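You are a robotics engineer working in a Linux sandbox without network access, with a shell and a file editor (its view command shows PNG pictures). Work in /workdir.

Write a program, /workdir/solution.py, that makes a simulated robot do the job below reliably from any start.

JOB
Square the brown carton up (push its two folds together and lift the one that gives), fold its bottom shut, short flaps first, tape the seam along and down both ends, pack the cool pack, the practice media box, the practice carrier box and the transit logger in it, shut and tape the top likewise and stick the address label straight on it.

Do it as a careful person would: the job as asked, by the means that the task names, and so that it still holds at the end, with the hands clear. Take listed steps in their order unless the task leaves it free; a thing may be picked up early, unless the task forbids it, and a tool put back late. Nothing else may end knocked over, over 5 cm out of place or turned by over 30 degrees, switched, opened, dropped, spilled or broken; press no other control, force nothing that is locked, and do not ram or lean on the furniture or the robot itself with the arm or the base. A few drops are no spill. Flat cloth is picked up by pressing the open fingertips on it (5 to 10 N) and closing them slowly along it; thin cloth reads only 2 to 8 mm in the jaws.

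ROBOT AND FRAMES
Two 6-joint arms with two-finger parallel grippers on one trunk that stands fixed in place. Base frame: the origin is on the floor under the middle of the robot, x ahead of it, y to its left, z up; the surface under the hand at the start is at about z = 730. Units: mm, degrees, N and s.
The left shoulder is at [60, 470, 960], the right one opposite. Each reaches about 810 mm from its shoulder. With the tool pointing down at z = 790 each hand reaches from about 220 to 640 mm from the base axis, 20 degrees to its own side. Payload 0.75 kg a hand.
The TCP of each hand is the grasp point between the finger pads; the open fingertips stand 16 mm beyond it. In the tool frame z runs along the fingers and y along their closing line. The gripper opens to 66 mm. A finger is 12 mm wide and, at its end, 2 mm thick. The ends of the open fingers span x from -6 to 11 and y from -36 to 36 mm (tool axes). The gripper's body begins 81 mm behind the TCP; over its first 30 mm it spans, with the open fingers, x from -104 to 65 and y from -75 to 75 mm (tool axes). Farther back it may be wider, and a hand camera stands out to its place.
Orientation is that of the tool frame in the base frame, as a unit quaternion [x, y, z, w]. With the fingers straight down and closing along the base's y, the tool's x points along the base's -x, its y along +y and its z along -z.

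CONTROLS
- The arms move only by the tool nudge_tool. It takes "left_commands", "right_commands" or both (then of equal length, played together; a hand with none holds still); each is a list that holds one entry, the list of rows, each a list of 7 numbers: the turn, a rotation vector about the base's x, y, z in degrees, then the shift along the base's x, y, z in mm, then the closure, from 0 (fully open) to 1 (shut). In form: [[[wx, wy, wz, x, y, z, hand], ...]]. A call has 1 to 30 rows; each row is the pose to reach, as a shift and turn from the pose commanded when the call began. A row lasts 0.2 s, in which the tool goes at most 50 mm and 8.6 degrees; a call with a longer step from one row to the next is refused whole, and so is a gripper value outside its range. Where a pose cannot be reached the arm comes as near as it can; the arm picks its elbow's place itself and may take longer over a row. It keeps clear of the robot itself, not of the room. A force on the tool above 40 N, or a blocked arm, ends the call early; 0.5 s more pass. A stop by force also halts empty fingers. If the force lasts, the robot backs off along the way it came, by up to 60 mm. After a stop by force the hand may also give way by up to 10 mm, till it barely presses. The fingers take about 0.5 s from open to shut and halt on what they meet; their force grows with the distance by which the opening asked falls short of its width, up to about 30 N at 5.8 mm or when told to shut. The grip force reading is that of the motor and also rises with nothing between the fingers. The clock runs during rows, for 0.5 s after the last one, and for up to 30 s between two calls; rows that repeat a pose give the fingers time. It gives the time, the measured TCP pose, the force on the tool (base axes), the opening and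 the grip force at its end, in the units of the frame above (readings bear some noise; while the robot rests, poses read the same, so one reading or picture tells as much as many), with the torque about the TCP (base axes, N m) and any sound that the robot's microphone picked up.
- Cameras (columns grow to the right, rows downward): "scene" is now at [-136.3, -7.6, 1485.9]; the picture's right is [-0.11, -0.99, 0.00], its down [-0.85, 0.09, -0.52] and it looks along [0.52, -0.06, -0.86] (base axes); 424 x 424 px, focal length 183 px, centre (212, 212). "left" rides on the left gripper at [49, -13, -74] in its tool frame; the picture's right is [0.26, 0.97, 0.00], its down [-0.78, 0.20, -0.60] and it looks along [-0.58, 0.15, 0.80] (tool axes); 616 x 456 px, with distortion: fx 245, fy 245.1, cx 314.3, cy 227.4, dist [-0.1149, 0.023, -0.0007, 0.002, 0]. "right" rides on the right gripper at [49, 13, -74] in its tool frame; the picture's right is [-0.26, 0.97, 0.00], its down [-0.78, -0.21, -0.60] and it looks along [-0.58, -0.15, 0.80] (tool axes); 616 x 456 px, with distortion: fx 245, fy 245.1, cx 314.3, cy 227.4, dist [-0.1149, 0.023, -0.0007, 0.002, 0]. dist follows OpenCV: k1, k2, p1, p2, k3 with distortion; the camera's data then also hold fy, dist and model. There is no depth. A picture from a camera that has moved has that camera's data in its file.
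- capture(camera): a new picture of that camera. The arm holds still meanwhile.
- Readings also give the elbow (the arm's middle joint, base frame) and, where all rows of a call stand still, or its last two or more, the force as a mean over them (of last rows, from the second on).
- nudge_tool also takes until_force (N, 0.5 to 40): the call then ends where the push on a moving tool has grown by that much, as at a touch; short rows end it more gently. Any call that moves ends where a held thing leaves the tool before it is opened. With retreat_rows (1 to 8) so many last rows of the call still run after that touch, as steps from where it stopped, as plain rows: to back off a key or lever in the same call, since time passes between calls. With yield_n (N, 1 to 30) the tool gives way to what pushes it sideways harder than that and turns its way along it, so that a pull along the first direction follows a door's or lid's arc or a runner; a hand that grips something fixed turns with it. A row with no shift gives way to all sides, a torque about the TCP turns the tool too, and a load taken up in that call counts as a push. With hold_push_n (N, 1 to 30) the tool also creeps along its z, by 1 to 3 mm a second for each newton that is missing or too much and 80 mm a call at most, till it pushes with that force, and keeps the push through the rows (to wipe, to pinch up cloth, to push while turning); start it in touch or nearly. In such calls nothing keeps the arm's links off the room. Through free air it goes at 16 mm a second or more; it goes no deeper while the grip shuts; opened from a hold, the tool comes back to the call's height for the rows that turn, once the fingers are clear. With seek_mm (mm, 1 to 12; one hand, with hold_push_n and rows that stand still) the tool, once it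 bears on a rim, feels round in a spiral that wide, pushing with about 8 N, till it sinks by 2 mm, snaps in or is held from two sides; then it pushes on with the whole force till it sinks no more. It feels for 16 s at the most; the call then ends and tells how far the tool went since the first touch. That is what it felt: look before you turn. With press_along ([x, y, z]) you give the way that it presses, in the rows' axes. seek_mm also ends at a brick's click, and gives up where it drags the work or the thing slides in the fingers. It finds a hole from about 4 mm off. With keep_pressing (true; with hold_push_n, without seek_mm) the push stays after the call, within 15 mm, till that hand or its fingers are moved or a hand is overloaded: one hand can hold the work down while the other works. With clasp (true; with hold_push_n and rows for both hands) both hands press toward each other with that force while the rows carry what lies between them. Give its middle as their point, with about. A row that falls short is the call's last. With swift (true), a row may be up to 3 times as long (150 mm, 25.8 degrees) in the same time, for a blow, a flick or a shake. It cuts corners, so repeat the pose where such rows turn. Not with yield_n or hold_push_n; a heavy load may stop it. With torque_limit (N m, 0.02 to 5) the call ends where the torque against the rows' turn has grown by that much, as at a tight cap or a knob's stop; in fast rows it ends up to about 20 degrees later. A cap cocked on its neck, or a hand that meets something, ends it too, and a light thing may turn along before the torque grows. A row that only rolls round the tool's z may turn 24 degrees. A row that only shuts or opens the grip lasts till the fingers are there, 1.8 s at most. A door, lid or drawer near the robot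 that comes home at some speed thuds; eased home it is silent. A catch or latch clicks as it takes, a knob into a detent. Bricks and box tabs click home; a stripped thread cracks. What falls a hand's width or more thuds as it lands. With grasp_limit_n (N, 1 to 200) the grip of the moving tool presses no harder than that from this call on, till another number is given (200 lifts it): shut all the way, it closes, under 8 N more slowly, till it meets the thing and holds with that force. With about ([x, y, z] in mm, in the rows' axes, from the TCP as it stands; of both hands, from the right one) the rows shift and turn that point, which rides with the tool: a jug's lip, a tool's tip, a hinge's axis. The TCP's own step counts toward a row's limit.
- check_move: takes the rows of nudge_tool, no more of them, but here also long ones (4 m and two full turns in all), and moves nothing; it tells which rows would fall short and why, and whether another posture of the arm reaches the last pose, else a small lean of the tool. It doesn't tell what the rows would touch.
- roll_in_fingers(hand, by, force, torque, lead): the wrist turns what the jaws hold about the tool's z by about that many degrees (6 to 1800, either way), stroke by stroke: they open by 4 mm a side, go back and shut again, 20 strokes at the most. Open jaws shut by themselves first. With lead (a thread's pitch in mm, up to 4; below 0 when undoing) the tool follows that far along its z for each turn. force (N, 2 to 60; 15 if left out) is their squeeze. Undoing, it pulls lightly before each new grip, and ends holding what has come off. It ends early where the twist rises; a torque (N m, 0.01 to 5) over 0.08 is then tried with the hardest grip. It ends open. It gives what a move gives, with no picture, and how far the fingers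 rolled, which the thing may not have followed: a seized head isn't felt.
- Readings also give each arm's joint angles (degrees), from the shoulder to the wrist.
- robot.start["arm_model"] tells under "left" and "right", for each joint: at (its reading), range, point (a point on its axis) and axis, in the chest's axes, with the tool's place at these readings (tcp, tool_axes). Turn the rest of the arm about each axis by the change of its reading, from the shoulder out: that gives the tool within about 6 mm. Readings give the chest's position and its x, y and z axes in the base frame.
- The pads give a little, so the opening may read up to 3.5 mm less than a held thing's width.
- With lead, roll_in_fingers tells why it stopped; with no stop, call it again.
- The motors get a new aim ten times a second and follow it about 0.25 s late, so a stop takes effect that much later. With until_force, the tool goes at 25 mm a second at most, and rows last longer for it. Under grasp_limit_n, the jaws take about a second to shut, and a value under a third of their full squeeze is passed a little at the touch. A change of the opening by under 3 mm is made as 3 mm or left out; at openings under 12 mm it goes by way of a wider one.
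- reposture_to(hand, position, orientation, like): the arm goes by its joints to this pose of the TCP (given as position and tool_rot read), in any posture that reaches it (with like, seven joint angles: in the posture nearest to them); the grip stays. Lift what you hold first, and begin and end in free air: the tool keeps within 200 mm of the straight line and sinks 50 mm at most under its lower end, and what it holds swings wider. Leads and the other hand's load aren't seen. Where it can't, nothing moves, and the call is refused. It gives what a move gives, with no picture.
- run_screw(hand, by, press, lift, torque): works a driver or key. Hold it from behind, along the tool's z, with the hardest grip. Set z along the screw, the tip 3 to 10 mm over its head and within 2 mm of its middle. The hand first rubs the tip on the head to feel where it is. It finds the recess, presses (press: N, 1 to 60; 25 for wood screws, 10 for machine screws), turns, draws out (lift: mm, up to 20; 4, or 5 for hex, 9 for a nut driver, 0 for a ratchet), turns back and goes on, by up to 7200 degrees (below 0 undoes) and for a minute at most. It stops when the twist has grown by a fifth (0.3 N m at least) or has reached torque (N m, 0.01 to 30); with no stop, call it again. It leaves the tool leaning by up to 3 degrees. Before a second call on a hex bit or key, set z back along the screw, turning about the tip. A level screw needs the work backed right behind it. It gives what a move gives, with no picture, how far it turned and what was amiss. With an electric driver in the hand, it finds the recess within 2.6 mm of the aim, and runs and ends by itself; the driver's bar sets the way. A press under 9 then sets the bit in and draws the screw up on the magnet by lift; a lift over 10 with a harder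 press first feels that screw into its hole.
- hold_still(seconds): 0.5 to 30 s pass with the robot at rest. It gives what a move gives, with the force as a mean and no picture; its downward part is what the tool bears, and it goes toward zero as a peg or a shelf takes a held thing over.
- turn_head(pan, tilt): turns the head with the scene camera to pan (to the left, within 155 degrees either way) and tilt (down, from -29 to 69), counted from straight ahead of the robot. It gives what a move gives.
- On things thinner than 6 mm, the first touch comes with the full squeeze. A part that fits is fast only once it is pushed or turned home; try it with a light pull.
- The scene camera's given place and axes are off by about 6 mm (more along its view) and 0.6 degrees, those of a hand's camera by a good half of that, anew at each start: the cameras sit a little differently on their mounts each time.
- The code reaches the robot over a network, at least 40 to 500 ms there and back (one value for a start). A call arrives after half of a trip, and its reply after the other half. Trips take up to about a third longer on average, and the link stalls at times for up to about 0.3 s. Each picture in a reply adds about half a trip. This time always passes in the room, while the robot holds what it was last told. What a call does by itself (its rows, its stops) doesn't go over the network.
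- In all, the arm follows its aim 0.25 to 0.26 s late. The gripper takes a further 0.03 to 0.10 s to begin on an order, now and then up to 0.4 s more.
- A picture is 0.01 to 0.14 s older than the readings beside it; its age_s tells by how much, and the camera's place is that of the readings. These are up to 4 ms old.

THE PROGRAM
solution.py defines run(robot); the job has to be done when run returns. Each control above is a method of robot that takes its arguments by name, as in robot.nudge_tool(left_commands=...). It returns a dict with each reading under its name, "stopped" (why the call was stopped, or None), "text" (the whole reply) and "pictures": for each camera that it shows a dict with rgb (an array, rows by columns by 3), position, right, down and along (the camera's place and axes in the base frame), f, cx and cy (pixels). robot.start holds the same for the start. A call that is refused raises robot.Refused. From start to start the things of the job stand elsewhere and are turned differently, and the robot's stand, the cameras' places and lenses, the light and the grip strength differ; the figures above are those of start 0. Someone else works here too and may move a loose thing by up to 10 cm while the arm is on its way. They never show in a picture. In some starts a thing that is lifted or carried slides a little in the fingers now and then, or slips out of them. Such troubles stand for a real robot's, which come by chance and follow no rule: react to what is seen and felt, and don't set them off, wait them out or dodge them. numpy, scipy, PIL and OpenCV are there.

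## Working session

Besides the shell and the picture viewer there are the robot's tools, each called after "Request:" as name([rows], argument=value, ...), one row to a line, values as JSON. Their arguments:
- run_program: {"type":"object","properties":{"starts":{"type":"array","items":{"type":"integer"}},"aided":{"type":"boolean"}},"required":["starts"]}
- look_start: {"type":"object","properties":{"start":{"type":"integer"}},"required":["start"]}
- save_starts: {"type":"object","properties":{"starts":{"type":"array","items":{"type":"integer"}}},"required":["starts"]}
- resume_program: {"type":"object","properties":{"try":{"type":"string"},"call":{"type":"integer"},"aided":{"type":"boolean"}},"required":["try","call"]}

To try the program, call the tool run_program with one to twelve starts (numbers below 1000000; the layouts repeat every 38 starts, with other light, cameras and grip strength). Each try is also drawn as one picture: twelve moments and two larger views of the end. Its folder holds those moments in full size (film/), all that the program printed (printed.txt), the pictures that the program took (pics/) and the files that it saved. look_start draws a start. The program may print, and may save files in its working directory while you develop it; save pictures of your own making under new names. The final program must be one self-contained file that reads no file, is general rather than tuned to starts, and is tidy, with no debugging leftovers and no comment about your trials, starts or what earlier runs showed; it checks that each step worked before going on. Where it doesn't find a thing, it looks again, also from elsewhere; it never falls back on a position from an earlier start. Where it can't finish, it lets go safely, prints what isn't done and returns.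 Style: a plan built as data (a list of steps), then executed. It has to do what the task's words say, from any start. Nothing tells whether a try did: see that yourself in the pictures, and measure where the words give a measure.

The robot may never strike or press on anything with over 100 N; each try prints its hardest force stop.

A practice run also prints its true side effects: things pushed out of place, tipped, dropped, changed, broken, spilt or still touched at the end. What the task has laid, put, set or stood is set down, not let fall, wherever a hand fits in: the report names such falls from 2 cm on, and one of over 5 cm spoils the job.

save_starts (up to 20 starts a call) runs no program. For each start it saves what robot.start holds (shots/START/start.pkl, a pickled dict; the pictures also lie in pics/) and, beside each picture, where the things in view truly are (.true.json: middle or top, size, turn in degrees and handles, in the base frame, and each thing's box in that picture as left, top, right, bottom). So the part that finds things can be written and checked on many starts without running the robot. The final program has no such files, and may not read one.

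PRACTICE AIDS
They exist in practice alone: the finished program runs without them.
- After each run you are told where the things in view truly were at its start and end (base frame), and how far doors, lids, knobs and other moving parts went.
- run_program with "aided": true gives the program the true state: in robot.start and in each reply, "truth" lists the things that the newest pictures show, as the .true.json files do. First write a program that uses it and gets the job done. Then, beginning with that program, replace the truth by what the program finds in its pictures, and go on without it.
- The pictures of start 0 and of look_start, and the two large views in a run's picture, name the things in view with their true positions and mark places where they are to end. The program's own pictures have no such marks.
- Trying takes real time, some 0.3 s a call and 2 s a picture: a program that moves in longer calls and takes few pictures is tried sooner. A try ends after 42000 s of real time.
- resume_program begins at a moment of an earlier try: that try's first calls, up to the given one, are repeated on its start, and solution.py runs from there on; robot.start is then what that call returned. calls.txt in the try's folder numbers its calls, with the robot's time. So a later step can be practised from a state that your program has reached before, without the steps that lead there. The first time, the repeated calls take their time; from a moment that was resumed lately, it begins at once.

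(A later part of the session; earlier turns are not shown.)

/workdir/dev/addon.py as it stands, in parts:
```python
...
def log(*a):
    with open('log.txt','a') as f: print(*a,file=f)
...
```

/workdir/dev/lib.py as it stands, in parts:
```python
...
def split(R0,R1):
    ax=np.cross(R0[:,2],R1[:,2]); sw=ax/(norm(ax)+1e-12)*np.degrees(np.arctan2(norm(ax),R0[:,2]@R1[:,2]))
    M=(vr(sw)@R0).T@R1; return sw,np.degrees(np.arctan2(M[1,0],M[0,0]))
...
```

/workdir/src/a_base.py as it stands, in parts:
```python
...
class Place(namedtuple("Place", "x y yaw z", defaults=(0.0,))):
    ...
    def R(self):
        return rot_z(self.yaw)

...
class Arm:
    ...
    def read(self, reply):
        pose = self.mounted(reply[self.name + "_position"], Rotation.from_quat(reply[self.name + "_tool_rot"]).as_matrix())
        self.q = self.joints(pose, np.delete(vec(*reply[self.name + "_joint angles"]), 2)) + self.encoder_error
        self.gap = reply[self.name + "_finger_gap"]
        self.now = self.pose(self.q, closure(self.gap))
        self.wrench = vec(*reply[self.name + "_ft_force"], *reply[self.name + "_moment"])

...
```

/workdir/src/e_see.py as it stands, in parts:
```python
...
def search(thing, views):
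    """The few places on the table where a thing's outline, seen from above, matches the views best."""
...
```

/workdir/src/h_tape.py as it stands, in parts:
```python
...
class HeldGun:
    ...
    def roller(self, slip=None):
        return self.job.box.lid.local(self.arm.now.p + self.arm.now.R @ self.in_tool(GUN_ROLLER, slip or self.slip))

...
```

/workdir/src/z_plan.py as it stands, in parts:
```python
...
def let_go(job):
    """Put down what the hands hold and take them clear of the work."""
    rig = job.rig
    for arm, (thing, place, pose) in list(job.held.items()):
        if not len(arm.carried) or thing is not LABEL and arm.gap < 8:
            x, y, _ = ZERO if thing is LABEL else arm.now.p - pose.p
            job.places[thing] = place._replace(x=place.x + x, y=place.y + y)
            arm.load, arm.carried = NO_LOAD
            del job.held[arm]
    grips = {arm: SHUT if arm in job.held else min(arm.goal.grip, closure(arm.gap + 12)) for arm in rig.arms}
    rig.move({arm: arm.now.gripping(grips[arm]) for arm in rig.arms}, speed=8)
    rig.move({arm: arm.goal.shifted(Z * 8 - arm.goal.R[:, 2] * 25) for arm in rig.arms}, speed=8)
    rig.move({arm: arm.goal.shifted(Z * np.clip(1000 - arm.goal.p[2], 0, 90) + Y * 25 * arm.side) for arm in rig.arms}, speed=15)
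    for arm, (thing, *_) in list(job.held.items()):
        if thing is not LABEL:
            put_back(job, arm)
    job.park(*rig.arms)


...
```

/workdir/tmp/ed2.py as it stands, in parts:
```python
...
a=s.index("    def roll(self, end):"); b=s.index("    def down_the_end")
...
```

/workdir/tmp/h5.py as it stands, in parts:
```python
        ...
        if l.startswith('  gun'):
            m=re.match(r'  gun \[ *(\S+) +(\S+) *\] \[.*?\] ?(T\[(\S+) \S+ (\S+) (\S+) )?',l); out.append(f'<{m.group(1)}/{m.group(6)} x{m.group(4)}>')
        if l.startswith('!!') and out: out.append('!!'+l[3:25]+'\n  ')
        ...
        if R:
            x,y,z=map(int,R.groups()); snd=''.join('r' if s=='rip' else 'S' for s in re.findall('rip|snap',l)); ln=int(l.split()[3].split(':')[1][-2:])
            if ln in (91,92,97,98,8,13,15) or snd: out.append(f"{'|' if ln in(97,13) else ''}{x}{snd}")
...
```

Request:
run_program(starts=[4,5,9,10,11,12,13,15], aided=true)

```text
start 4: the program ran to its end; ended at 1000 s after 746 calls; force stops 1, the hardest at 41 N; side effects: none; picture: runs/098_start4/film.png
truly, at the start (base frame, mm): brown carton middle [361.0, -67.0, 732.0], turned -65.0 degrees; cool pack middle [531.0, 209.0, 742.0], turned 166.0 degrees; brown carton inside top [320.0, -85.0, 808.0], turned -65.0 degrees; practice media box middle [310.0, 238.0, 749.0], turned -97.0 degrees; practice carrier box middle [313.0, 119.0, 743.0], turned -5.0 degrees; transit logger middle [442.0, 319.0, 739.0], turned 2.0 degrees; address label middle [398.0, -625.0, 806.0], turned -56.0 degrees; brown carton back wall middle [423.0, -203.0, 741.0], turned to 178.0 degrees (shut 90.0, open 0.0); brown carton back bottom flap middle [343.0, -240.0, 741.0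], turned to 0.0 degrees (shut 90.0, open 0.0); brown carton back top flap middle [504.0, -166.0, 741.0], turned to 0.0 degrees (shut 90.0, open 0.0); brown carton front bottom flap middle [280.0, -104.0, 732.0], turned to 0.0 degrees (shut 90.0, open 0.0); brown carton left wall middle [346.0, -35.0, 738.0], turned to 2.0 degrees (shut 90.0, open 0.0); brown carton left top flap middle [423.0, 1.0, 738.0], turned to 0.0 degrees (shut 90.0, open 0.0); brown carton left bottom flap middle [269.0, -70.0, 738.0], turned to 0.0 degrees (shut 90.0, open 0.0); brown carton front top flap middle [442.0, -30.0, 732.0], turned to 0.0 degrees (shut 90.0, open 0.0); blue tape gun middle [455.0, -434.0, 759.0], turned 0.0 degrees
truly, at the end (base frame, mm): brown carton middle [337.0, -138.0, 856.0], turned -69.0 degrees; cool pack middle [435.0, 254.0, 742.0], turned -178.0 degrees; brown carton inside top [409.0, -110.0, 901.0], turned -69.0 degrees; practice media box middle [555.0, 314.0, 749.0], turned 91.0 degrees; practice carrier box middle [314.0, 297.0, 743.0], turned 1.0 degrees; transit logger middle [442.0, 319.0, 739.0], turned 2.0 degrees; address label middle [398.0, -625.0, 806.0], turned -56.0 degrees; blue tape gun middle [459.0, -439.0, 759.0], turned 5.0 degrees; label feeder middle [420.0, -610.0, 767.0], turned -56.0 degrees; brown carton right wall middle [450.0, -217.0, 856.0], turned to 87.9 degrees (shut 90.0, open 0.0); brown carton right bottom flap middle [437.0, -181.0, 903.0], turned to 90.0 degrees (shut 90.0, open 0.0); brown carton right top flap middle [450.0, -217.0, 772.0], turned to 0.3 degrees (shut 90.0, open 0.0); brown carton front bottom flap middle [373.0, -124.0, 907.0], turned to 90.2 degrees (shut 90.0, open 0.0); brown carton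 back bottom flap middle [447.0, -101.0, 907.0], turned to 90.3 degrees (shut 90.0, open 0.0); brown carton front top flap middle [337.0, -138.0, 768.0], turned to 0.6 degrees (shut 90.0, open 0.0); brown carton left wall middle [370.0, -8.0, 856.0], turned to 87.9 degrees (shut 90.0, open 0.0)
truly, parts that move: brown carton back wall turns from 90 (shut) to 0 (open) degrees: 178 at the start, 45 to 178 on the way, 92.1 at the end; brown carton back bottom flap turns from 90 (shut) to 0 (open) degrees: 0 at the start, 0 to 90.3 on the way, 90.3 at the end; brown carton back top flap turns from 90 (shut) to 0 (open) degrees: 0 at the start, -9.4 to 3 on the way, 0.5 at the end; brown carton front bottom flap turns from 90 (shut) to 0 (open) degrees: 0 at the start, 0 to 90.3 on the way, 90.2 at the end; brown carton left wall turns from 90 (shut) to 0 (open) degrees: 2 at the start, 2 to 135 on the way, 87.9 at the end; brown carton left top flap turns from 90 (shut) to 0 (open) degrees: 0 at the start, 0 to 0 on the way, -0 at the end; brown carton left bottom flap turns from 90 (shut) to 0 (open) degrees: 0 at the start, 0 to 109.3 on the way, 90 at the end; brown carton front top flap turns from 90 (shut) to 0 (open) degrees: 0 at the start, -1.2 to 2.4 on the way, 0.6 at the end
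square the carton up: stopped in row 1 (right hand): the force on the tool passed its limit at 41 N
tape the bottom: the tape has gaps
tape the bottom: the tape gun has slipped
tape the bottom: the tape has gaps
GAVE UP at 6

start 5: the program crashed; ended at 196 s after 110 calls; force stops 1, the hardest at 42 N; side effects: none; picture: runs/098_start5/film.png
truly, at the start (base frame, mm): brown carton middle [395.0, 20.0, 732.0], turned -128.0 degrees; cool pack middle [336.0, 263.0, 742.0], turned 77.0 degrees; brown carton inside top [360.0, 47.0, 808.0], turned -128.0 degrees; practice media box middle [299.0, 378.0, 749.0], turned -179.0 degrees; practice carrier box middle [446.0, 400.0, 743.0], turned 143.0 degrees; transit logger middle [549.0, 200.0, 739.0], turned 53.0 degrees; address label middle [340.0, -515.0, 806.0], turned -71.0 degrees; brown carton back wall middle [304.0, -99.0, 741.0], turned to 178.0 degrees (shut 90.0, open 0.0); brown carton left wall middle [417.0, 47.0, 738.0], turned to 2.0 degrees (shut 90.0, open 0.0); brown carton back top flap middle [374.0, -153.0, 741.0], turned to 0.0 degrees (shut 90.0, open 0.0); brown carton back bottom flap middle [233.0, -45.0, 741.0], turned to 0.0 degrees (shut 90.0, open 0.0); brown carton front top flap middle [466.0, -35.0, 732.0], turned to 0.0 degrees (shut 90.0, open 0.0); brown carton front bottom flap middle [325.0, 74.0, 732.0], turned to 0.0 degrees (shut 90.0, open 0.0); brown carton left top flap middle [484.0, -4.0, 738.0], turned to 0.0 degrees (shut 90.0, open 0.0); brown carton left bottom flap middle [349.0, 99.0, 738.0], turned to 0.0 degrees (shut 90.0, open 0.0); blue tape gun middle [441.0, -334.0, 759.0], turned 3.0 degrees
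truly, at the end (base frame, mm): brown carton middle [387.0, 92.0, 732.0], turned -99.0 degrees; cool pack middle [572.0, 382.0, 742.0], turned -89.0 degrees; brown carton inside top [343.0, 99.0, 808.0], turned -99.0 degrees; practice media box middle [299.0, 378.0, 749.0], turned -179.0 degrees; practice carrier box middle [446.0, 400.0, 743.0], turned 143.0 degrees; transit logger middle [554.0, 276.0, 739.0], turned 180.0 degrees; address label middle [340.0, -515.0, 806.0], turned -71.0 degrees; label feeder middle [365.0, -506.0, 767.0], turned -71.0 degrees; blue tape gun middle [441.0, -334.0, 759.0], turned 3.0 degrees; brown carton left bottom flap middle [310.0, 155.0, 780.0], turned to 0.4 degrees (shut 90.0, open 0.0); brown carton left wall middle [394.0, 142.0, 780.0], turned to 36.5 degrees (shut 90.0, open 0.0); brown carton left top flap middle [478.0, 130.0, 780.0], turned to 0.0 degrees (shut 90.0, open 0.0); brown carton front bottom flap middle [299.0, 105.0, 732.0], turned to 1.0 degrees (shut 90.0, open 0.0); brown carton front top flap middle [475.0, 79.0, 732.0], turned to 0.3 degrees (shut 90.0, open 0.0); brown carton back bottom flap middle [281.0, -14.0, 825.0], turned to 0.0 degrees (shut 90.0, open 0.0); brown carton back wall middle [369.0, -27.0, 825.0], turned to 143.5 degrees (shut 90.0, open 0.0)
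truly, parts that move: brown carton back wall turns from 90 (shut) to 0 (open) degrees: 178 at the start, 94.1 to 178 on the way, 143.5 at the end; brown carton left wall turns from 90 (shut) to 0 (open) degrees: 2 at the start, 2 to 85.9 on the way, 36.5 at the end; brown carton back top flap turns from 90 (shut) to 0 (open) degrees: 0 at the start, 0 to 0.5 on the way, 0.5 at the end; brown carton back bottom flap turns from 90 (shut) to 0 (open) degrees: 0 at the start, 0 to 0 on the way, 0 at the end; brown carton front top flap turns from 90 (shut) to 0 (open) degrees: 0 at the start, 0 to 0.3 on the way, 0.3 at the end; brown carton front bottom flap turns from 90 (shut) to 0 (open) degrees: 0 at the start, 0 to 2.3 on the way, 1 at the end; brown carton left top flap turns from 90 (shut) to 0 (open) degrees: 0 at the start, 0 to 0 on the way, 0 at the end; brown carton left bottom flap turns from 90 (shut) to 0 (open) degrees: 0 at the start, 0 to 0.4 on the way, 0.4 at the end
square the carton up: stopped in row 3 (right hand): the force on the tool passed its limit at 42 N
Traceback (most recent call last):
  File "solution.py", line 1990, in run
    if not perform(job,step._replace(action=action,tries=min(step.tries,TRIES))): print('GAVE UP at',i); break
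           ~~~~~~~^^^^^^^^^^^^^^^^^^^^^^^^^^^^^^^^^^^^^^^^^^^^^^^^^^^^^^^^^^^^^^
  File "solution.py", line 1861, in perform
    step.action(job, *step.arguments)
    ~~~~~~~~~~~^^^^^^^^^^^^^^^^^^^^^^
  File "solution.py", line 1988, in action
    try: return step.action(*a)
                ~~~~~~~~~~~^^^^
  File "solution.py", line 1215, in square_up
    slide_flat(job)
    ~~~~~~~~~~^^^^^
  File "solution.py", line 1162, in slide_flat
    clear_room(job)
    ~~~~~~~~~~^^^^^
  File "solution.py", line 1098, in clear_room
    keep_clear = working_room(job) + [Block(place, (-135, -258, -50), (135, 120, 99)) for place in sliding_way(job)[1:]]
                                                                                                   ~~~~~~~~~~~^^^^^
  File "solution.py", line 1137, in sliding_way
    start = job.places[FLAT]
            ~~~~~~~~~~^^^^^^
KeyError: <<run_path>.Thing object at 0x7fb452c21590>

start 9: the program ran to its end; ended at 716 s after 394 calls; force stops 0; side effects: none; picture: runs/098_start9/film.png
truly, at the start (base frame, mm): brown carton middle [435.0, -31.0, 732.0], turned -120.0 degrees; cool pack middle [320.0, 210.0, 742.0], turned -83.0 degrees; brown carton inside top [396.0, -8.0, 808.0], turned -120.0 degrees; practice media box middle [487.0, 405.0, 749.0], turned -81.0 degrees; practice carrier box middle [431.0, 213.0, 743.0], turned -57.0 degrees; transit logger middle [633.0, 275.0, 739.0], turned -65.0 degrees; address label middle [419.0, -577.0, 806.0], turned -114.0 degrees; brown carton back bottom flap middle [283.0, -116.0, 741.0], turned to 0.0 degrees (shut 90.0, open 0.0); brown carton back wall middle [360.0, -160.0, 741.0], turned to 178.0 degrees (shut 90.0, open 0.0); brown carton back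 top flap middle [437.0, -205.0, 741.0], turned to 0.0 degrees (shut 90.0, open 0.0); brown carton front bottom flap middle [358.0, 14.0, 732.0], turned to 0.0 degrees (shut 90.0, open 0.0); brown carton left bottom flap middle [379.0, 42.0, 738.0], turned to 0.0 degrees (shut 90.0, open 0.0); brown carton left wall middle [453.0, 0.0, 738.0], turned to 2.0 degrees (shut 90.0, open 0.0); brown carton front top flap middle [512.0, -75.0, 732.0], turned to 0.0 degrees (shut 90.0, open 0.0); brown carton left top flap middle [526.0, -43.0, 738.0], turned to 0.0 degrees (shut 90.0, open 0.0); blue tape gun middle [473.0, -366.0, 759.0], turned 24.0 degrees
truly, at the end (base frame, mm): brown carton middle [324.0, -113.0, 856.0], turned -76.0 degrees; cool pack middle [493.0, 258.0, 742.0], turned 1.0 degrees; brown carton inside top [398.0, -94.0, 901.0], turned -76.0 degrees; practice media box middle [487.0, 405.0, 749.0], turned -81.0 degrees; practice carrier box middle [341.0, 380.0, 743.0], turned 0.0 degrees; transit logger middle [633.0, 275.0, 739.0], turned -65.0 degrees; address label middle [419.0, -577.0, 806.0], turned -114.0 degrees; label feeder middle [443.0, -588.0, 767.0], turned -114.0 degrees; brown carton right wall middle [426.0, -202.0, 856.0], turned to 89.7 degrees (shut 90.0, open 0.0); blue tape gun middle [492.0, -361.0, 759.0], turned 23.0 degrees; brown carton right bottom flap middle [417.0, -165.0, 905.0], turned to 87.3 degrees (shut 90.0, open 0.0); brown carton right top flap middle [426.0, -202.0, 772.0], turned to 0.0 degrees (shut 90.0, open 0.0); brown carton front bottom flap middle [353.0, -105.0, 930.0], turned to 52.3 degrees (shut 90.0, open 0.0); brown carton left wall middle [371.0, 14.0, 856.0], turned to 89.7 degrees (shut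 90.0, open 0.0); brown carton left bottom flap middle [380.0, -23.0, 905.0], turned to 87.3 degrees (shut 90.0, open 0.0); brown carton back bottom flap middle [444.0, -83.0, 931.0], turned to 52.2 degrees (shut 90.0, open 0.0)
truly, parts that move: brown carton back bottom flap turns from 90 (shut) to 0 (open) degrees: 0 at the start, -0.1 to 90.3 on the way, 52.2 at the end; brown carton back wall turns from 90 (shut) to 0 (open) degrees: 178 at the start, 45 to 178 on the way, 90.3 at the end; brown carton back top flap turns from 90 (shut) to 0 (open) degrees: 0 at the start, -1.2 to 8.5 on the way, 1.3 at the end; brown carton front bottom flap turns from 90 (shut) to 0 (open) degrees: 0 at the start, 0 to 90.3 on the way, 52.3 at the end; brown carton left bottom flap turns from 90 (shut) to 0 (open) degrees: 0 at the start, 0 to 108.3 on the way, 87.3 at the end; brown carton left wall turns from 90 (shut) to 0 (open) degrees: 2 at the start, 2 to 135 on the way, 89.7 at the end; brown carton front top flap turns from 90 (shut) to 0 (open) degrees: 0 at the start, -2 to 2.8 on the way, -1.1 at the end; brown carton left top flap turns from 90 (shut) to 0 (open) degrees: 0 at the start, 0 to 0 on the way, -0 at the end
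tape the bottom: the tape gun has slipped
tape the bottom: no tape comes off the gun
tape the bottom: the tape gun has slipped
GAVE UP at 6

start 10: the program crashed; ended at 156 s after 106 calls; force stops 1, the hardest at 42 N; side effects: none; picture: runs/098_start10/film.png
truly, at the start (base frame, mm): cool pack middle [311.0, 220.0, 742.0], turned 93.0 degrees; brown carton inside top [373.0, -15.0, 808.0], turned -112.0 degrees; practice media box middle [305.0, 429.0, 749.0], turned -127.0 degrees; practice carrier box middle [411.0, 191.0, 743.0], turned -45.0 degrees; transit logger middle [585.0, 273.0, 739.0], turned -162.0 degrees; address label middle [311.0, -577.0, 806.0], turned -87.0 degrees; brown carton back wall middle [358.0, -171.0, 741.0], turned to 178.0 degrees (shut 90.0, open 0.0); brown carton back bottom flap middle [275.0, -137.0, 741.0], turned to 0.0 degrees (shut 90.0, open 0.0); brown carton back top flap middle [440.0, -204.0, 741.0], turned to 0.0 degrees (shut 90.0, open 0.0); brown carton front bottom flap middle [332.0, 2.0, 732.0], turned to 0.0 degrees (shut 90.0, open 0.0); brown carton left wall middle [427.0, 1.0, 738.0], turned to 2.0 degrees (shut 90.0, open 0.0); brown carton left bottom flap middle [348.0, 33.0, 738.0], turned to 0.0 degrees (shut 90.0, open 0.0); brown carton front top flap middle [496.0, -65.0, 732.0], turned to 0.0 degrees (shut 90.0, open 0.0); brown carton left top flap middle [506.0, -31.0, 738.0], turned to 0.0 degrees (shut 90.0, open 0.0); blue tape gun middle [450.0, -370.0, 759.0], turned 2.0 degrees
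truly, at the end (base frame, mm): brown carton middle [382.0, 48.0, 732.0], turned -96.0 degrees; cool pack middle [550.0, 413.0, 742.0], turned -91.0 degrees; brown carton inside top [337.0, 53.0, 808.0], turned -96.0 degrees; practice media box middle [305.0, 429.0, 749.0], turned -127.0 degrees; practice carrier box middle [423.0, 367.0, 743.0], turned 0.0 degrees; transit logger middle [585.0, 273.0, 739.0], turned -162.0 degrees; address label middle [311.0, -577.0, 806.0], turned -87.0 degrees; label feeder middle [336.0, -576.0, 767.0], turned -87.0 degrees; blue tape gun middle [450.0, -370.0, 759.0], turned 2.0 degrees; brown carton left bottom flap middle [303.0, 109.0, 781.0], turned to 0.3 degrees (shut 90.0, open 0.0); brown carton left wall middle [387.0, 100.0, 781.0], turned to 37.9 degrees (shut 90.0, open 0.0); brown carton left top flap middle [471.0, 91.0, 781.0], turned to 0.0 degrees (shut 90.0, open 0.0); brown carton right wall middle [364.0, -121.0, 778.0], turned to 37.9 degrees (shut 90.0, open 0.0); brown carton right top flap middle [448.0, -130.0, 778.0], turned to -0.0 degrees (shut 90.0, open 0.0); brown carton front bottom flap middle [293.0, 58.0, 732.0], turned to 1.0 degrees (shut 90.0, open 0.0); brown carton right bottom flap middle [279.0, -112.0, 778.0], turned to -0.0 degrees (shut 90.0, open 0.0)
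truly, parts that move: brown carton back wall turns from 90 (shut) to 0 (open) degrees: 178 at the start, 92.6 to 178 on the way, 142.1 at the end; brown carton back bottom flap turns from 90 (shut) to 0 (open) degrees: 0 at the start, 0 to 0.1 on the way, 0.1 at the end; brown carton back top flap turns from 90 (shut) to 0 (open) degrees: 0 at the start, 0 to 0.1 on the way, 0.1 at the end; brown carton front bottom flap turns from 90 (shut) to 0 (open) degrees: 0 at the start, 0 to 1.8 on the way, 1 at the end; brown carton left wall turns from 90 (shut) to 0 (open) degrees: 2 at the start, 2 to 87.4 on the way, 37.9 at the end; brown carton left bottom flap turns from 90 (shut) to 0 (open) degrees: 0 at the start, 0 to 0.4 on the way, 0.3 at the end; brown carton front top flap turns from 90 (shut) to 0 (open) degrees: 0 at the start, 0 to 0.9 on the way, 0.7 at the end; brown carton left top flap turns from 90 (shut) to 0 (open) degrees: 0 at the start, 0 to 0 on the way, 0 at the end
square the carton up: stopped in row 5 (right hand): the force on the tool passed its limit at 42 N
Traceback (most recent call last):
  File "solution.py", line 1990, in run
    if not perform(job,step._replace(action=action,tries=min(step.tries,TRIES))): print('GAVE UP at',i); break
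           ~~~~~~~^^^^^^^^^^^^^^^^^^^^^^^^^^^^^^^^^^^^^^^^^^^^^^^^^^^^^^^^^^^^^^
  File "solution.py", line 1861, in perform
    step.action(job, *step.arguments)
    ~~~~~~~~~~~^^^^^^^^^^^^^^^^^^^^^^
  File "solution.py", line 1988, in action
    try: return step.action(*a)
                ~~~~~~~~~~~^^^^
  File "solution.py", line 1215, in square_up
    slide_flat(job)
    ~~~~~~~~~~^^^^^
  File "solution.py", line 1162, in slide_flat
    clear_room(job)
    ~~~~~~~~~~^^^^^
  File "solution.py", line 1098, in clear_room
    keep_clear = working_room(job) + [Block(place, (-135, -258, -50), (135, 120, 99)) for place in sliding_way(job)[1:]]
                                                                                                   ~~~~~~~~~~~^^^^^
  File "solution.py", line 1137, in sliding_way
    start = job.places[FLAT]
            ~~~~~~~~~~^^^^^^
KeyError: <<run_path>.Thing object at 0x7f18c0469590>

start 11: the program ran to its end; ended at 581 s after 371 calls; force stops 3, the hardest at 40 N; side effects: none; picture: runs/098_start11/film.png
truly, at the start (base frame, mm): brown carton middle [478.0, 42.0, 732.0], turned -100.0 degrees; cool pack middle [552.0, 251.0, 742.0], turned -129.0 degrees; brown carton inside top [434.0, 50.0, 808.0], turned -100.0 degrees; practice media box middle [282.0, 371.0, 749.0], turned 99.0 degrees; practice carrier box middle [327.0, 278.0, 743.0], turned -9.0 degrees; transit logger middle [401.0, 369.0, 739.0], turned -120.0 degrees; address label middle [375.0, -485.0, 806.0], turned -90.0 degrees; brown carton back bottom flap middle [364.0, -90.0, 741.0], turned to 0.0 degrees (shut 90.0, open 0.0); brown carton back wall middle [452.0, -106.0, 741.0], turned to 178.0 degrees (shut 90.0, open 0.0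); brown carton front bottom flap middle [391.0, 57.0, 732.0], turned to 0.0 degrees (shut 90.0, open 0.0); brown carton left bottom flap middle [401.0, 91.0, 738.0], turned to 0.0 degrees (shut 90.0, open 0.0); brown carton back top flap middle [539.0, -121.0, 741.0], turned to 0.0 degrees (shut 90.0, open 0.0); brown carton left wall middle [484.0, 76.0, 738.0], turned to 2.0 degrees (shut 90.0, open 0.0); brown carton front top flap middle [565.0, 26.0, 732.0], turned to 0.0 degrees (shut 90.0, open 0.0); brown carton left top flap middle [568.0, 61.0, 738.0], turned to 0.0 degrees (shut 90.0, open 0.0); blue tape gun middle [444.0, -341.0, 759.0], turned 10.0 degrees
truly, at the end (base frame, mm): brown carton middle [441.0, -210.0, 856.0], turned -43.0 degrees; cool pack middle [574.0, 274.0, 742.0], turned 0.0 degrees; brown carton inside top [493.0, -154.0, 901.0], turned -43.0 degrees; practice media box middle [571.0, 368.0, 749.0], turned 0.0 degrees; practice carrier box middle [471.0, 306.0, 743.0], turned 91.0 degrees; transit logger middle [401.0, 369.0, 739.0], turned -120.0 degrees; address label middle [375.0, -485.0, 806.0], turned -90.0 degrees; label feeder middle [401.0, -485.0, 767.0], turned -90.0 degrees; blue tape gun middle [446.0, -343.0, 759.0], turned 9.0 degrees; brown carton front bottom flap middle [467.0, -182.0, 907.0], turned to 90.2 degrees (shut 90.0, open 0.0); brown carton right bottom flap middle [549.0, -204.0, 903.0], turned to 89.9 degrees (shut 90.0, open 0.0); brown carton front top flap middle [441.0, -210.0, 768.0], turned to 0.9 degrees (shut 90.0, open 0.0); brown carton right wall middle [577.0, -231.0, 856.0], turned to 88.4 degrees (shut 90.0, open 0.0); brown carton left bottom flap middle [440.0, -106.0, 903.0],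 turned to 89.9 degrees (shut 90.0, open 0.0); brown carton back bottom flap middle [522.0, -128.0, 907.0], turned to 90.3 degrees (shut 90.0, open 0.0); brown carton right top flap middle [577.0, -231.0, 772.0], turned to 0.0 degrees (shut 90.0, open 0.0)
truly, parts that move: brown carton back bottom flap turns from 90 (shut) to 0 (open) degrees: 0 at the start, 0 to 90.3 on the way, 90.3 at the end; brown carton back wall turns from 90 (shut) to 0 (open) degrees: 178 at the start, 45 to 178 on the way, 91.6 at the end; brown carton front bottom flap turns from 90 (shut) to 0 (open) degrees: 0 at the start, 0 to 90.3 on the way, 90.2 at the end; brown carton left bottom flap turns from 90 (shut) to 0 (open) degrees: 0 at the start, 0 to 108.4 on the way, 89.9 at the end; brown carton back top flap turns from 90 (shut) to 0 (open) degrees: 0 at the start, 0 to 3.2 on the way, 0.7 at the end; brown carton left wall turns from 90 (shut) to 0 (open) degrees: 2 at the start, 2 to 135 on the way, 88.4 at the end; brown carton front top flap turns from 90 (shut) to 0 (open) degrees: 0 at the start, -2.4 to 1.9 on the way, 0.9 at the end; brown carton left top flap turns from 90 (shut) to 0 (open) degrees: 0 at the start, 0 to 0 on the way, 0 at the end
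tape the bottom: stopped in row 4 (right hand): the force on the tool passed its limit at 40 N
letting go: stopped in row 4 (right hand): the force on the tool passed its limit at 40 N
tape the bottom: stopped in row 5 (right hand): the force on the tool passed its limit at 40 N
tape the bottom: things keep moving
GAVE UP at 6

start 12: the program ran to its end; ended at 768 s after 462 calls; force stops 0; side effects: none; picture: runs/098_start12/film.png
truly, at the start (base frame, mm): brown carton middle [450.0, 0.0, 732.0], turned -79.0 degrees; cool pack middle [350.0, 183.0, 742.0], turned 159.0 degrees; brown carton inside top [407.0, -9.0, 808.0], turned -79.0 degrees; practice media box middle [310.0, 442.0, 749.0], turned 176.0 degrees; practice carrier box middle [433.0, 270.0, 743.0], turned 9.0 degrees; transit logger middle [589.0, 255.0, 739.0], turned 14.0 degrees; address label middle [348.0, -574.0, 806.0], turned -91.0 degrees; brown carton left bottom flap middle [360.0, 18.0, 738.0], turned to 0.0 degrees (shut 90.0, open 0.0); brown carton front bottom flap middle [363.0, -17.0, 732.0], turned to 0.0 degrees (shut 90.0, open 0.0); brown carton back bottom flap middle [392.0, -164.0, 741.0], turned to 0.0 degrees (shut 90.0, open 0.0); brown carton left wall middle [443.0, 34.0, 738.0], turned to 2.0 degrees (shut 90.0, open 0.0); brown carton left top flap middle [527.0, 51.0, 738.0], turned to 0.0 degrees (shut 90.0, open 0.0); brown carton back wall middle [479.0, -147.0, 741.0], turned to 178.0 degrees (shut 90.0, open 0.0); brown carton front top flap middle [537.0, 17.0, 732.0], turned to 0.0 degrees (shut 90.0, open 0.0); brown carton back top flap middle [567.0, -130.0, 741.0], turned to 0.0 degrees (shut 90.0, open 0.0)
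truly, at the end (base frame, mm): brown carton middle [332.0, -141.0, 856.0], turned -73.0 degrees; cool pack middle [566.0, 383.0, 742.0], turned 45.0 degrees; brown carton inside top [405.0, -118.0, 901.0], turned -73.0 degrees; practice media box middle [310.0, 442.0, 749.0], turned 176.0 degrees; practice carrier box middle [469.0, 441.0, 743.0], turned 1.0 degrees; transit logger middle [589.0, 255.0, 739.0], turned 14.0 degrees; address label middle [348.0, -574.0, 806.0], turned -91.0 degrees; label feeder middle [374.0, -575.0, 767.0], turned -91.0 degrees; brown carton right wall middle [438.0, -226.0, 856.0], turned to 89.3 degrees (shut 90.0, open 0.0); brown carton right bottom flap middle [427.0, -189.0, 903.0], turned to 90.0 degrees (shut 90.0, open 0.0); blue tape gun middle [522.0, -351.0, 759.0], turned 18.0 degrees; brown carton right top flap middle [438.0, -226.0, 772.0], turned to -0.0 degrees (shut 90.0, open 0.0); brown carton front bottom flap middle [368.0, -129.0, 907.0], turned to 90.3 degrees (shut 90.0, open 0.0); brown carton back bottom flap middle [443.0, -109.0, 907.0], turned to 90.3 degrees (shut 90.0, open 0.0); brown carton front top flap middle [331.0, -141.0, 768.0], turned to -0.5 degrees (shut 90.0, open 0.0); brown carton left wall middle [373.0, -12.0, 856.0], turned to 89.3 degrees (shut 90.0, open 0.0)
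truly, parts that move: brown carton left bottom flap turns from 90 (shut) to 0 (open) degrees: 0 at the start, 0 to 108.7 on the way, 90 at the end; brown carton front bottom flap turns from 90 (shut) to 0 (open) degrees: 0 at the start, 0 to 90.3 on the way, 90.3 at the end; brown carton back bottom flap turns from 90 (shut) to 0 (open) degrees: 0 at the start, 0 to 90.3 on the way, 90.3 at the end; brown carton left wall turns from 90 (shut) to 0 (open) degrees: 2 at the start, 2 to 135 on the way, 89.3 at the end; brown carton left top flap turns from 90 (shut) to 0 (open) degrees: 0 at the start, 0 to 0 on the way, 0 at the end; brown carton back wall turns from 90 (shut) to 0 (open) degrees: 178 at the start, 45 to 178 on the way, 90.7 at the end; brown carton front top flap turns from 90 (shut) to 0 (open) degrees: 0 at the start, -2.4 to 2.4 on the way, -0.5 at the end; brown carton back top flap turns from 90 (shut) to 0 (open) degrees: 0 at the start, -0.9 to 6.4 on the way, 1 at the end
square the carton up: neither fold gave
tape the bottom: the tape gun has slipped
tape the bottom: the tape gun has slipped
tape the bottom: the tape gun has slipped
GAVE UP at 6

start 13: the program crashed; ended at 173 s after 111 calls; force stops 0; side effects: none; picture: runs/098_start13/film.png
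truly, at the start (base frame, mm): brown carton middle [370.0, 35.0, 732.0], turned -90.0 degrees; cool pack middle [318.0, 259.0, 742.0], turned 113.0 degrees; brown carton inside top [325.0, 35.0, 808.0], turned -90.0 degrees; practice media box middle [284.0, 453.0, 749.0], turned -33.0 degrees; practice carrier box middle [514.0, 202.0, 743.0], turned -33.0 degrees; transit logger middle [403.0, 440.0, 739.0], turned 143.0 degrees; address label middle [325.0, -485.0, 806.0], turned -90.0 degrees; brown carton left wall middle [370.0, 70.0, 738.0], turned to 2.0 degrees (shut 90.0, open 0.0); brown carton back wall middle [370.0, -115.0, 741.0], turned to 178.0 degrees (shut 90.0, open 0.0); brown carton front bottom flap middle [281.0, 35.0, 732.0], turned to 0.0 degrees (shut 90.0, open 0.0); brown carton left bottom flap middle [285.0, 70.0, 738.0], turned to 0.0 degrees (shut 90.0, open 0.0); brown carton back bottom flap middle [281.0, -115.0, 741.0], turned to 0.0 degrees (shut 90.0, open 0.0); brown carton front top flap middle [459.0, 35.0, 732.0], turned to 0.0 degrees (shut 90.0, open 0.0); brown carton left top flap middle [455.0, 70.0, 738.0], turned to 0.0 degrees (shut 90.0, open 0.0); brown carton back top flap middle [459.0, -115.0, 741.0], turned to 0.0 degrees (shut 90.0, open 0.0); blue tape gun middle [394.0, -341.0, 759.0], turned 10.0 degrees
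truly, at the end (base frame, mm): brown carton middle [455.0, 240.0, 732.0], turned -113.0 degrees; cool pack middle [594.0, 362.0, 742.0], turned 91.0 degrees; brown carton inside top [414.0, 257.0, 808.0], turned -113.0 degrees; practice media box middle [284.0, 453.0, 749.0], turned -33.0 degrees; practice carrier box middle [532.0, 440.0, 743.0], turned 91.0 degrees; transit logger middle [403.0, 440.0, 739.0], turned 143.0 degrees; address label middle [325.0, -485.0, 806.0], turned -90.0 degrees; brown carton left bottom flap middle [397.0, 321.0, 782.0], turned to 0.0 degrees (shut 90.0, open 0.0); label feeder middle [351.0, -485.0, 767.0], turned -90.0 degrees; brown carton back bottom flap middle [328.0, 166.0, 829.0], turned to 0.0 degrees (shut 90.0, open 0.0); brown carton left wall middle [476.0, 289.0, 782.0], turned to 38.5 degrees (shut 90.0, open 0.0); brown carton front bottom flap middle [373.0, 275.0, 732.0], turned to 1.1 degrees (shut 90.0, open 0.0); blue tape gun middle [394.0, -341.0, 759.0], turned 10.0 degrees; brown carton back wall middle [410.0, 132.0, 829.0], turned to 141.5 degrees (shut 90.0, open 0.0); brown carton left top flap middle [554.0, 256.0, 782.0], turned to 0.3 degrees (shut 90.0, open 0.0); brown carton right bottom flap middle [311.0, 117.0, 779.0], turned to -0.0 degrees (shut 90.0, open 0.0)
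truly, parts that move: brown carton left wall turns from 90 (shut) to 0 (open) degrees: 2 at the start, 2 to 87.6 on the way, 38.5 at the end; brown carton back wall turns from 90 (shut) to 0 (open) degrees: 178 at the start, 92.4 to 178 on the way, 141.5 at the end; brown carton front bottom flap turns from 90 (shut) to 0 (open) degrees: 0 at the start, 0 to 1.3 on the way, 1.1 at the end; brown carton left bottom flap turns from 90 (shut) to 0 (open) degrees: 0 at the start, 0 to 0 on the way, 0 at the end; brown carton back bottom flap turns from 90 (shut) to 0 (open) degrees: 0 at the start, 0 to 0 on the way, 0 at the end; brown carton front top flap turns from 90 (shut) to 0 (open) degrees: 0 at the start, 0 to 0.2 on the way, 0.2 at the end; brown carton left top flap turns from 90 (shut) to 0 (open) degrees: 0 at the start, 0 to 0.3 on the way, 0.3 at the end; brown carton back top flap turns from 90 (shut) to 0 (open) degrees: 0 at the start, 0 to 0 on the way, 0 at the end
square the carton up: the carton sprang back out of square
Traceback (most recent call last):
  File "solution.py", line 1990, in run
    if not perform(job,step._replace(action=action,tries=min(step.tries,TRIES))): print('GAVE UP at',i); break
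           ~~~~~~~^^^^^^^^^^^^^^^^^^^^^^^^^^^^^^^^^^^^^^^^^^^^^^^^^^^^^^^^^^^^^^
  File "solution.py", line 1861, in perform
    step.action(job, *step.arguments)
    ~~~~~~~~~~~^^^^^^^^^^^^^^^^^^^^^^
  File "solution.py", line 1988, in action
    try: return step.action(*a)
                ~~~~~~~~~~~^^^^
  File "solution.py", line 1215, in square_up
    slide_flat(job)
    ~~~~~~~~~~^^^^^
  File "solution.py", line 1162, in slide_flat
    clear_room(job)
    ~~~~~~~~~~^^^^^
  File "solution.py", line 1098, in clear_room
    keep_clear = working_room(job) + [Block(place, (-135, -258, -50), (135, 120, 99)) for place in sliding_way(job)[1:]]
                                                                                                   ~~~~~~~~~~~^^^^^
  File "solution.py", line 1137, in sliding_way
    start = job.places[FLAT]
            ~~~~~~~~~~^^^^^^
KeyError: <<run_path>.Thing object at 0x7f9f97a21590>

start 15: the program ran to its end; ended at 509 s after 381 calls; force stops 3, the hardest at 40 N; side effects: none; picture: runs/098_start15/film.png
truly, at the start (base frame, mm): brown carton middle [470.0, -11.0, 732.0], turned -105.0 degrees; cool pack middle [563.0, 246.0, 742.0], turned 115.0 degrees; brown carton inside top [427.0, 1.0, 808.0], turned -105.0 degrees; practice media box middle [370.0, 288.0, 749.0], turned -113.0 degrees; practice carrier box middle [413.0, 179.0, 743.0], turned -146.0 degrees; transit logger middle [265.0, 219.0, 739.0], turned 67.0 degrees; address label middle [375.0, -535.0, 806.0], turned -90.0 degrees; brown carton back bottom flap middle [346.0, -133.0, 741.0], turned to 0.0 degrees (shut 90.0, open 0.0); brown carton back wall middle [432.0, -156.0, 741.0], turned to 178.0 degrees (shut 90.0, open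 0.0); brown carton front bottom flap middle [385.0, 12.0, 732.0], turned to 0.0 degrees (shut 90.0, open 0.0); brown carton left bottom flap middle [397.0, 45.0, 738.0], turned to 0.0 degrees (shut 90.0, open 0.0); brown carton left wall middle [479.0, 23.0, 738.0], turned to 2.0 degrees (shut 90.0, open 0.0); brown carton back top flap middle [518.0, -178.0, 741.0], turned to 0.0 degrees (shut 90.0, open 0.0); brown carton front top flap middle [556.0, -34.0, 732.0], turned to 0.0 degrees (shut 90.0, open 0.0); brown carton left top flap middle [561.0, 1.0, 738.0], turned to 0.0 degrees (shut 90.0, open 0.0); blue tape gun middle [444.0, -391.0, 759.0], turned 10.0 degrees
truly, at the end (base frame, mm): brown carton middle [381.0, -202.0, 856.0], turned -63.0 degrees; cool pack middle [563.0, 246.0, 742.0], turned 115.0 degrees; brown carton inside top [449.0, -167.0, 901.0], turned -63.0 degrees; practice media box middle [422.0, 305.0, 749.0], turned 1.0 degrees; practice carrier box middle [326.0, 296.0, 743.0], turned -44.0 degrees; transit logger middle [450.0, 236.0, 739.0], turned 0.0 degrees; address label middle [375.0, -535.0, 806.0], turned -90.0 degrees; label feeder middle [401.0, -535.0, 767.0], turned -90.0 degrees; blue tape gun middle [447.0, -391.0, 759.0], turned 9.0 degrees; brown carton right bottom flap middle [484.0, -233.0, 903.0], turned to 90.0 degrees (shut 90.0, open 0.0); brown carton right wall middle [501.0, -267.0, 856.0], turned to 89.6 degrees (shut 90.0, open 0.0); brown carton front bottom flap middle [415.0, -185.0, 907.0], turned to 90.3 degrees (shut 90.0, open 0.0); brown carton right top flap middle [501.0, -267.0, 772.0], turned to 0.0 degrees (shut 90.0, open 0.0); brown carton front top flap middle [382.0, -202.0, 768.0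], turned to 0.8 degrees (shut 90.0, open 0.0); brown carton back bottom flap middle [484.0, -150.0, 907.0], turned to 90.3 degrees (shut 90.0, open 0.0); brown carton left bottom flap middle [416.0, -102.0, 903.0], turned to 90.0 degrees (shut 90.0, open 0.0)
truly, parts that move: brown carton back bottom flap turns from 90 (shut) to 0 (open) degrees: 0 at the start, 0 to 90.3 on the way, 90.3 at the end; brown carton back wall turns from 90 (shut) to 0 (open) degrees: 178 at the start, 45 to 178 on the way, 90.4 at the end; brown carton front bottom flap turns from 90 (shut) to 0 (open) degrees: 0 at the start, -0.7 to 90.3 on the way, 90.3 at the end; brown carton left bottom flap turns from 90 (shut) to 0 (open) degrees: 0 at the start, 0 to 108.3 on the way, 90 at the end; brown carton left wall turns from 90 (shut) to 0 (open) degrees: 2 at the start, 2 to 135 on the way, 89.6 at the end; brown carton back top flap turns from 90 (shut) to 0 (open) degrees: 0 at the start, -1.5 to 5.3 on the way, 1.8 at the end; brown carton front top flap turns from 90 (shut) to 0 (open) degrees: 0 at the start, -1.6 to 1.1 on the way, 0.8 at the end; brown carton left top flap turns from 90 (shut) to 0 (open) degrees: 0 at the start, 0 to 0 on the way, -0 at the end
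square the carton up: stopped in row 5 (left hand): the held thing left the tool
tape the bottom: stopped in row 5 (right hand): the force on the tool passed its limit at 40 N
letting go: stopped in row 2 (right hand): the force on the tool passed its limit at 40 N
tape the bottom: stopped in row 5 (right hand): the force on the tool passed its limit at 40 N
tape the bottom: things keep moving
GAVE UP at 6
```

```bash
cd /workdir; for s in 5 10 13 12; do echo S$s; n=$(grep -n "square_up:" runs/098_start$s/log.txt | head -1 | cut -d: -f1); tail -n +$((n-1)) runs/098_start$s/log.txt | head -11 | grep -v "let_go\|^==\|!!" | sed 's/b\[[^]]*\]//g; s/square_up://; s/stopped in//' | cut -d' ' -f3- | cut -c1-125; done; grep -n "one_finger(corner + (0, 12" solution.py; grep -B2 "STOP" runs/098_start4/log.txt | cut -c1-150
```

```text
S5
m buckle:1205 l[-1 128 1]e[-1 0 0] r[4 -240 80]e[4 12 9]  
m 1225 l[1 131 2]e[1 4 1] r[3 -231 94]e[3 -2 2]  
m 1226 l[2 134 1]e[2 6 1] r[5 -127 151]e[5 -1 7]  
s 1227 l[2 134 1]e[2 6 1] r[4 -128 151]e[4 -2 7]F[8 0 30]  
m 1231 l[399 178 1]e[3 6 1] r[360 -39 165]e[6 -2 9]F[-3 -10 23]  
s 1232 l[399 178 2]e[2 6 1] r[358 -38 164]e[5 -1 8]F[7 -3 38]  
STOP 106  row 3 (right hand): the force on the tool passed its limit at 42 N (the readings are from after the stop); the comm
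S10
m buckle:1205 l[1 125 2]e[1 0 0] r[2 -240 82]e[2 13 9]  
m 1225 l[1 126 2]e[1 0 1] r[4 -233 98]e[4 -4 4]  
m 1226 l[1 126 2]e[1 1 0] r[7 -130 156]e[7 -2 10]  
s 1227 l[1 126 2]e[1 1 0] r[5 -126 156]e[5 1 10]F[7 0 35]  
m 1231 l[392 132 2]e[1 1 0] r[364 -82 166]e[8 -4 8]F[-1 -10 28]  
s 1232 l[392 132 2]e[1 1 0] r[365 -81 166]e[8 -3 7]F[7 -4 36]  
STOP 102  row 5 (right hand): the force on the tool passed its limit at 42 N (the readings are from after the stop); the comm
S13
m buckle:1205 l[0 126 1]e[0 -1 0] r[2 -241 75]e[2 11 6]  
m 1225 l[2 128 1]e[2 2 1] r[3 -234 91]e[3 -4 1]  
m 1226 l[3 130 1]e[3 4 1] r[3 -132 144]e[3 -4 2]  
s 1227 l[3 129 1]e[3 3 1] r[1 -127 142]e[1 1 0]  
m 1231 l[395 167 2]e[2 2 1] r[359 -45 152]e[0 0 -2]  
s 1232 l[395 167 2]e[1 2 1] r[360 -47 153]e[0 -1 -1]  
m 1233 l[395 166 2]e[1 2 1] r[359 -46 145]e[0 -1 -1]  
m 1234 l[394 345 200]e[1 0 0] r[358 -47 140]e[-1 -2 -5]  
m 1236 l[394 345 201]e[1 0 1] r[353 80 97]e[-5 2 6]  
m 1238 l[394 345 201]e[1 0 1] r[356 -112 183]e[-2 2 2]  
box [425 170 -22 78] s-64 [0 0 0 0] 0.94 T[433 190 -22 51] p0 r0 s-52 
S12
m buckle:1205 l[1 129 1]e[1 1 0] r[1 -238 76]e[1 12 7]  
m 1225 l[1 132 2]e[1 3 1] r[3 -231 92]e[3 -4 1]  
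m 1226 l[3 133 1]e[3 5 1] r[3 -129 143]e[3 -4 1]  
s 1227 l[2 133 1]e[2 5 1] r[1 -124 142]e[1 1 0]  
m 1231 l[395 165 1]e[1 3 1] r[361 -48 153]e[0 0 -1]  
s 1232 l[395 165 1]e[1 3 1] r[361 -48 153]e[0 0 -1]  
m 1233 l[395 165 1]e[0 3 1] r[361 -46 145]e[0 2 -1]  
m 1234 l[393 344 202]e[-2 2 1] r[361 -46 144]e[0 2 -2]  
m 1236 l[393 344 202]e[-2 2 2] r[360 83 105]e[-1 5 10]  
m 1238 l[393 344 202]e[-2 2 2] r[358 -109 183]e[-2 4 -1]  
box [385 58 -4 78] s-12 [0 0 0 0] 0.98 T[388 60 -4 78] p0 r0 s-11 
1233:    rig.move(one_finger(corner + (0, 12, -8), force=(0, 0, -4)), speed=3)
112 147 m square_up:1225 l[-1 130 1]e[-1 0 0] r[2 -228 93]e[2 -4 1]  
113 151 m square_up:1226 l[0 131 1]e[0 1 0] r[4 -121 154]e[4 0 11]  
  STOP 116 stopped in row 1 (right hand): the force on the tool passed its limit at 41 N (the readings are from after the stop); the commanded pose is
```

```bash
cd /workdir && cat > dev/tp.sh <<'E'
#!/bin/bash
# tp.sh run [nth take_gun] [from] [to]: compact taping log
python3 - "$@" <<'P'
import sys,re
L=open(f'/workdir/runs/{sys.argv[1]}/log.txt').read().splitlines(); a=[int(x) for x in sys.argv[2:]]+[1,0,999][len(sys.argv)-2:]
st=[i for i,l in enumerate(L) if ' t take_gun' in l and 'roller' in l]; out=[]
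for l in L[st[a[0]-1]-2:]:
    if ' put_back' in l or 'let_go' in l: break
    if l.startswith('  gun'): m=re.match(r'  gun \[ *(\S+) +(\S+) *\]',l); out.append('<%.0f %.0f>'%(float(m.group(1)),float(m.group(2)))); continue
    if not l[0].isdigit(): out.append(l.strip()[:70].replace(' [90 90 90 90]','').replace(' p90 r0','').replace(' p-90 r-0','')); continue
    m=re.search(r' r\[[^]]*\](e\[[^]]*\])(g\d+)?(F\[[^]]*\])?',l); ro=re.search(r'roller(\[[^]]*\])',l); R=re.search(r' R(\[[^]]*\])w(\[[^]]*\])',l)
    snd=''.join('r' if s=='rip' else 'S' for s in re.findall('rip|snap',l)); w=l.split()
    out.append(f"{w[3][:2]}{(m.group(2) or '').replace('g22','')}{m.group(3) or ''}{ro and ro.group(1) or ''}{R and 'R'+R.group(1) or ''}{snd}")
print(' '.join(out[a[1]:a[2]]))
P
E
dev/tp.sh 098_start11 1; echo; dev/tp.sh 098_start15 1 -12;  echo; dev/tp.sh 098_start4 1 -22; for k in 1 2 3; do echo; dev/tp.sh 098_start12 $k -7; dev/tp.sh 098_start9 $k -9; done
```

```text
<0 1> ta[-105 -255 -63] ta[80 -359 206] ta[4 -146 60] <7 1> up[1 -140 -46]R[6 -136 -44] up[0 -142 -51] up[-3 -121 -51]R[1 -126 -51]r up[-3 -119 -11]R[2 -126 -11]rr ta[1 -128 23] la[0 -129 25]R[6 -129 26] la[-1 -103 21]R[4 -102 22] <8 1> la[1 -103 23]R[2 -101 24] la[-1 -101 22] la[3 -98 13]R[2 -93 15]r <7 0> ro[0 -92 13]R[0 -88 15] <7 -0> ro[0 -77 13]R[1 -75 14] <7 -0> ro[2 -60 13]R[1 -57 14]r <6 -1> ro[2 -57 12]R[1 -55 14] <6 -1> ro[1 -44 12]R[-2 -44 14]r <5 -1> ro[2 -30 11]R[-2 -32 14]r ta[1 -29 11] ta[1 -29 11] ta[1 -29 11] ta[2 -29 11] <3 -0> ro[2 -29 10]R[-5 -29 13] <1 -0> ro[2 -13 9]R[0 -12 13]r <-0 0> ro[2 2 9]R[2 2 12] <-1 0> ro[2 22 9]R[4 21 12]r <-1 0> ro[1 40 9]R[3 40 13]r <-0 1> ro[-3 57 8]R[1 55 12]r <0 2> ro[-3 80 6]R[-2 75 12]rr <0 4> ro[-2 75 8]R[-3 77 12]r <-0 4> rog23[-4 82 7]R[-1 81 12]r <-0 4>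 rog23[-3 96 5]R[0 94 13] do[-13 129 -12]R[-10 150 -19]r do[-5 133 1]R[-2 151 -12] do[1 132 -2] STOP 327 stopped in row 4 (right hand): the force on the tool passed i !! stopped in row 4 (right hand): the force on the tool passed its lim

ro[-2 82 8]R[-3 79 12]r <0 2> ro[-2 79 9]R[-3 77 13] <0 2> ro[-1 84 9]R[-5 84 12] <-0 2> ro[-3 99 8]R[-4 97 12]r do[-11 131 -10]R[-9 139 -12] do[-1 136 1]R[0 142 -3] do[-1 133 2] STOP 336 stopped in row 5 (right hand): the force on the tool passed i !! stopped in row 5 (right hand): the force on the tool passed its lim

rog20[0 30 12]R[6 31 15]r <7 2> rog20[1 47 12]R[7 48 15]r <6 2> rog20[0 68 12]R[4 67 14]r <6 1> rog20[-2 86 11]R[5 84 14]r <6 2> rog20[-3 83 12]R[4 85 14] <6 2> rog20[-2 90 11]R[4 88 13] <6 2> rog20[-2 101 11]R[4 100 13]r dog20[-10 132 -9]R[-3 133 -9] dog20[1 137 3]R[9 139 2] dog20[0 132 2] dog21[5 111 0]R[2 126 -15]r dog20[6 110 1]R[-1 126 -12] dog20[6 109 -44]R[-5 127 -61]rr cug21[5 109 -45]S cug20[2 -149 58] tag20[1 -148 58]

<11 -0> ro[0 -71 19]R[4 -70 15]r <11 -0> ro[0 -60 19]R[5 -59 16] <11 -0> ro[1 -58 12]R[3 -56 16] !! the tape gun has slipped
<0 0> ta[-136 -291 -63] ta[58 -361 211] ta[2 -144 59] !! the tape gun has slipped

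<11 2> la[5 -100 22]R[6 -98 16] la[5 -102 20] la[10 -98 18]R[11 -89 16]r <11 -0> ro[1 -90 19]R[13 -88 15]r !! the tape gun has slipped
up[7 -142 -51]R[15 -141 -57] up[7 -142 -51] upg23[6 -112 -51]R[14 -127 -61] upg23[4 -108 -11]R[14 -125 -22] up[-5 -142 -50]R[8 -139 -58] up[-5 -142 -50] upg23[-6 -111 -50]R[6 -126 -63] upg23[-9 -106 -10]R[5 -126 -23] !! no tape comes off the gun

up[-5 -141 -50] up[-7 -112 -50]R[-3 -122 -61] upg23[-9 -108 -10]R[-3 -124 -22]r ta[-7 -127 26] la[-7 -127 28]R[-2 -128 16] la[-3 -106 25]R[3 -105 15] !! the tape gun has slipped
<0 0> ta[-118 -311 -60] ta[78 -370 216] ta[2 -144 59] !! the tape gun has slipped
```

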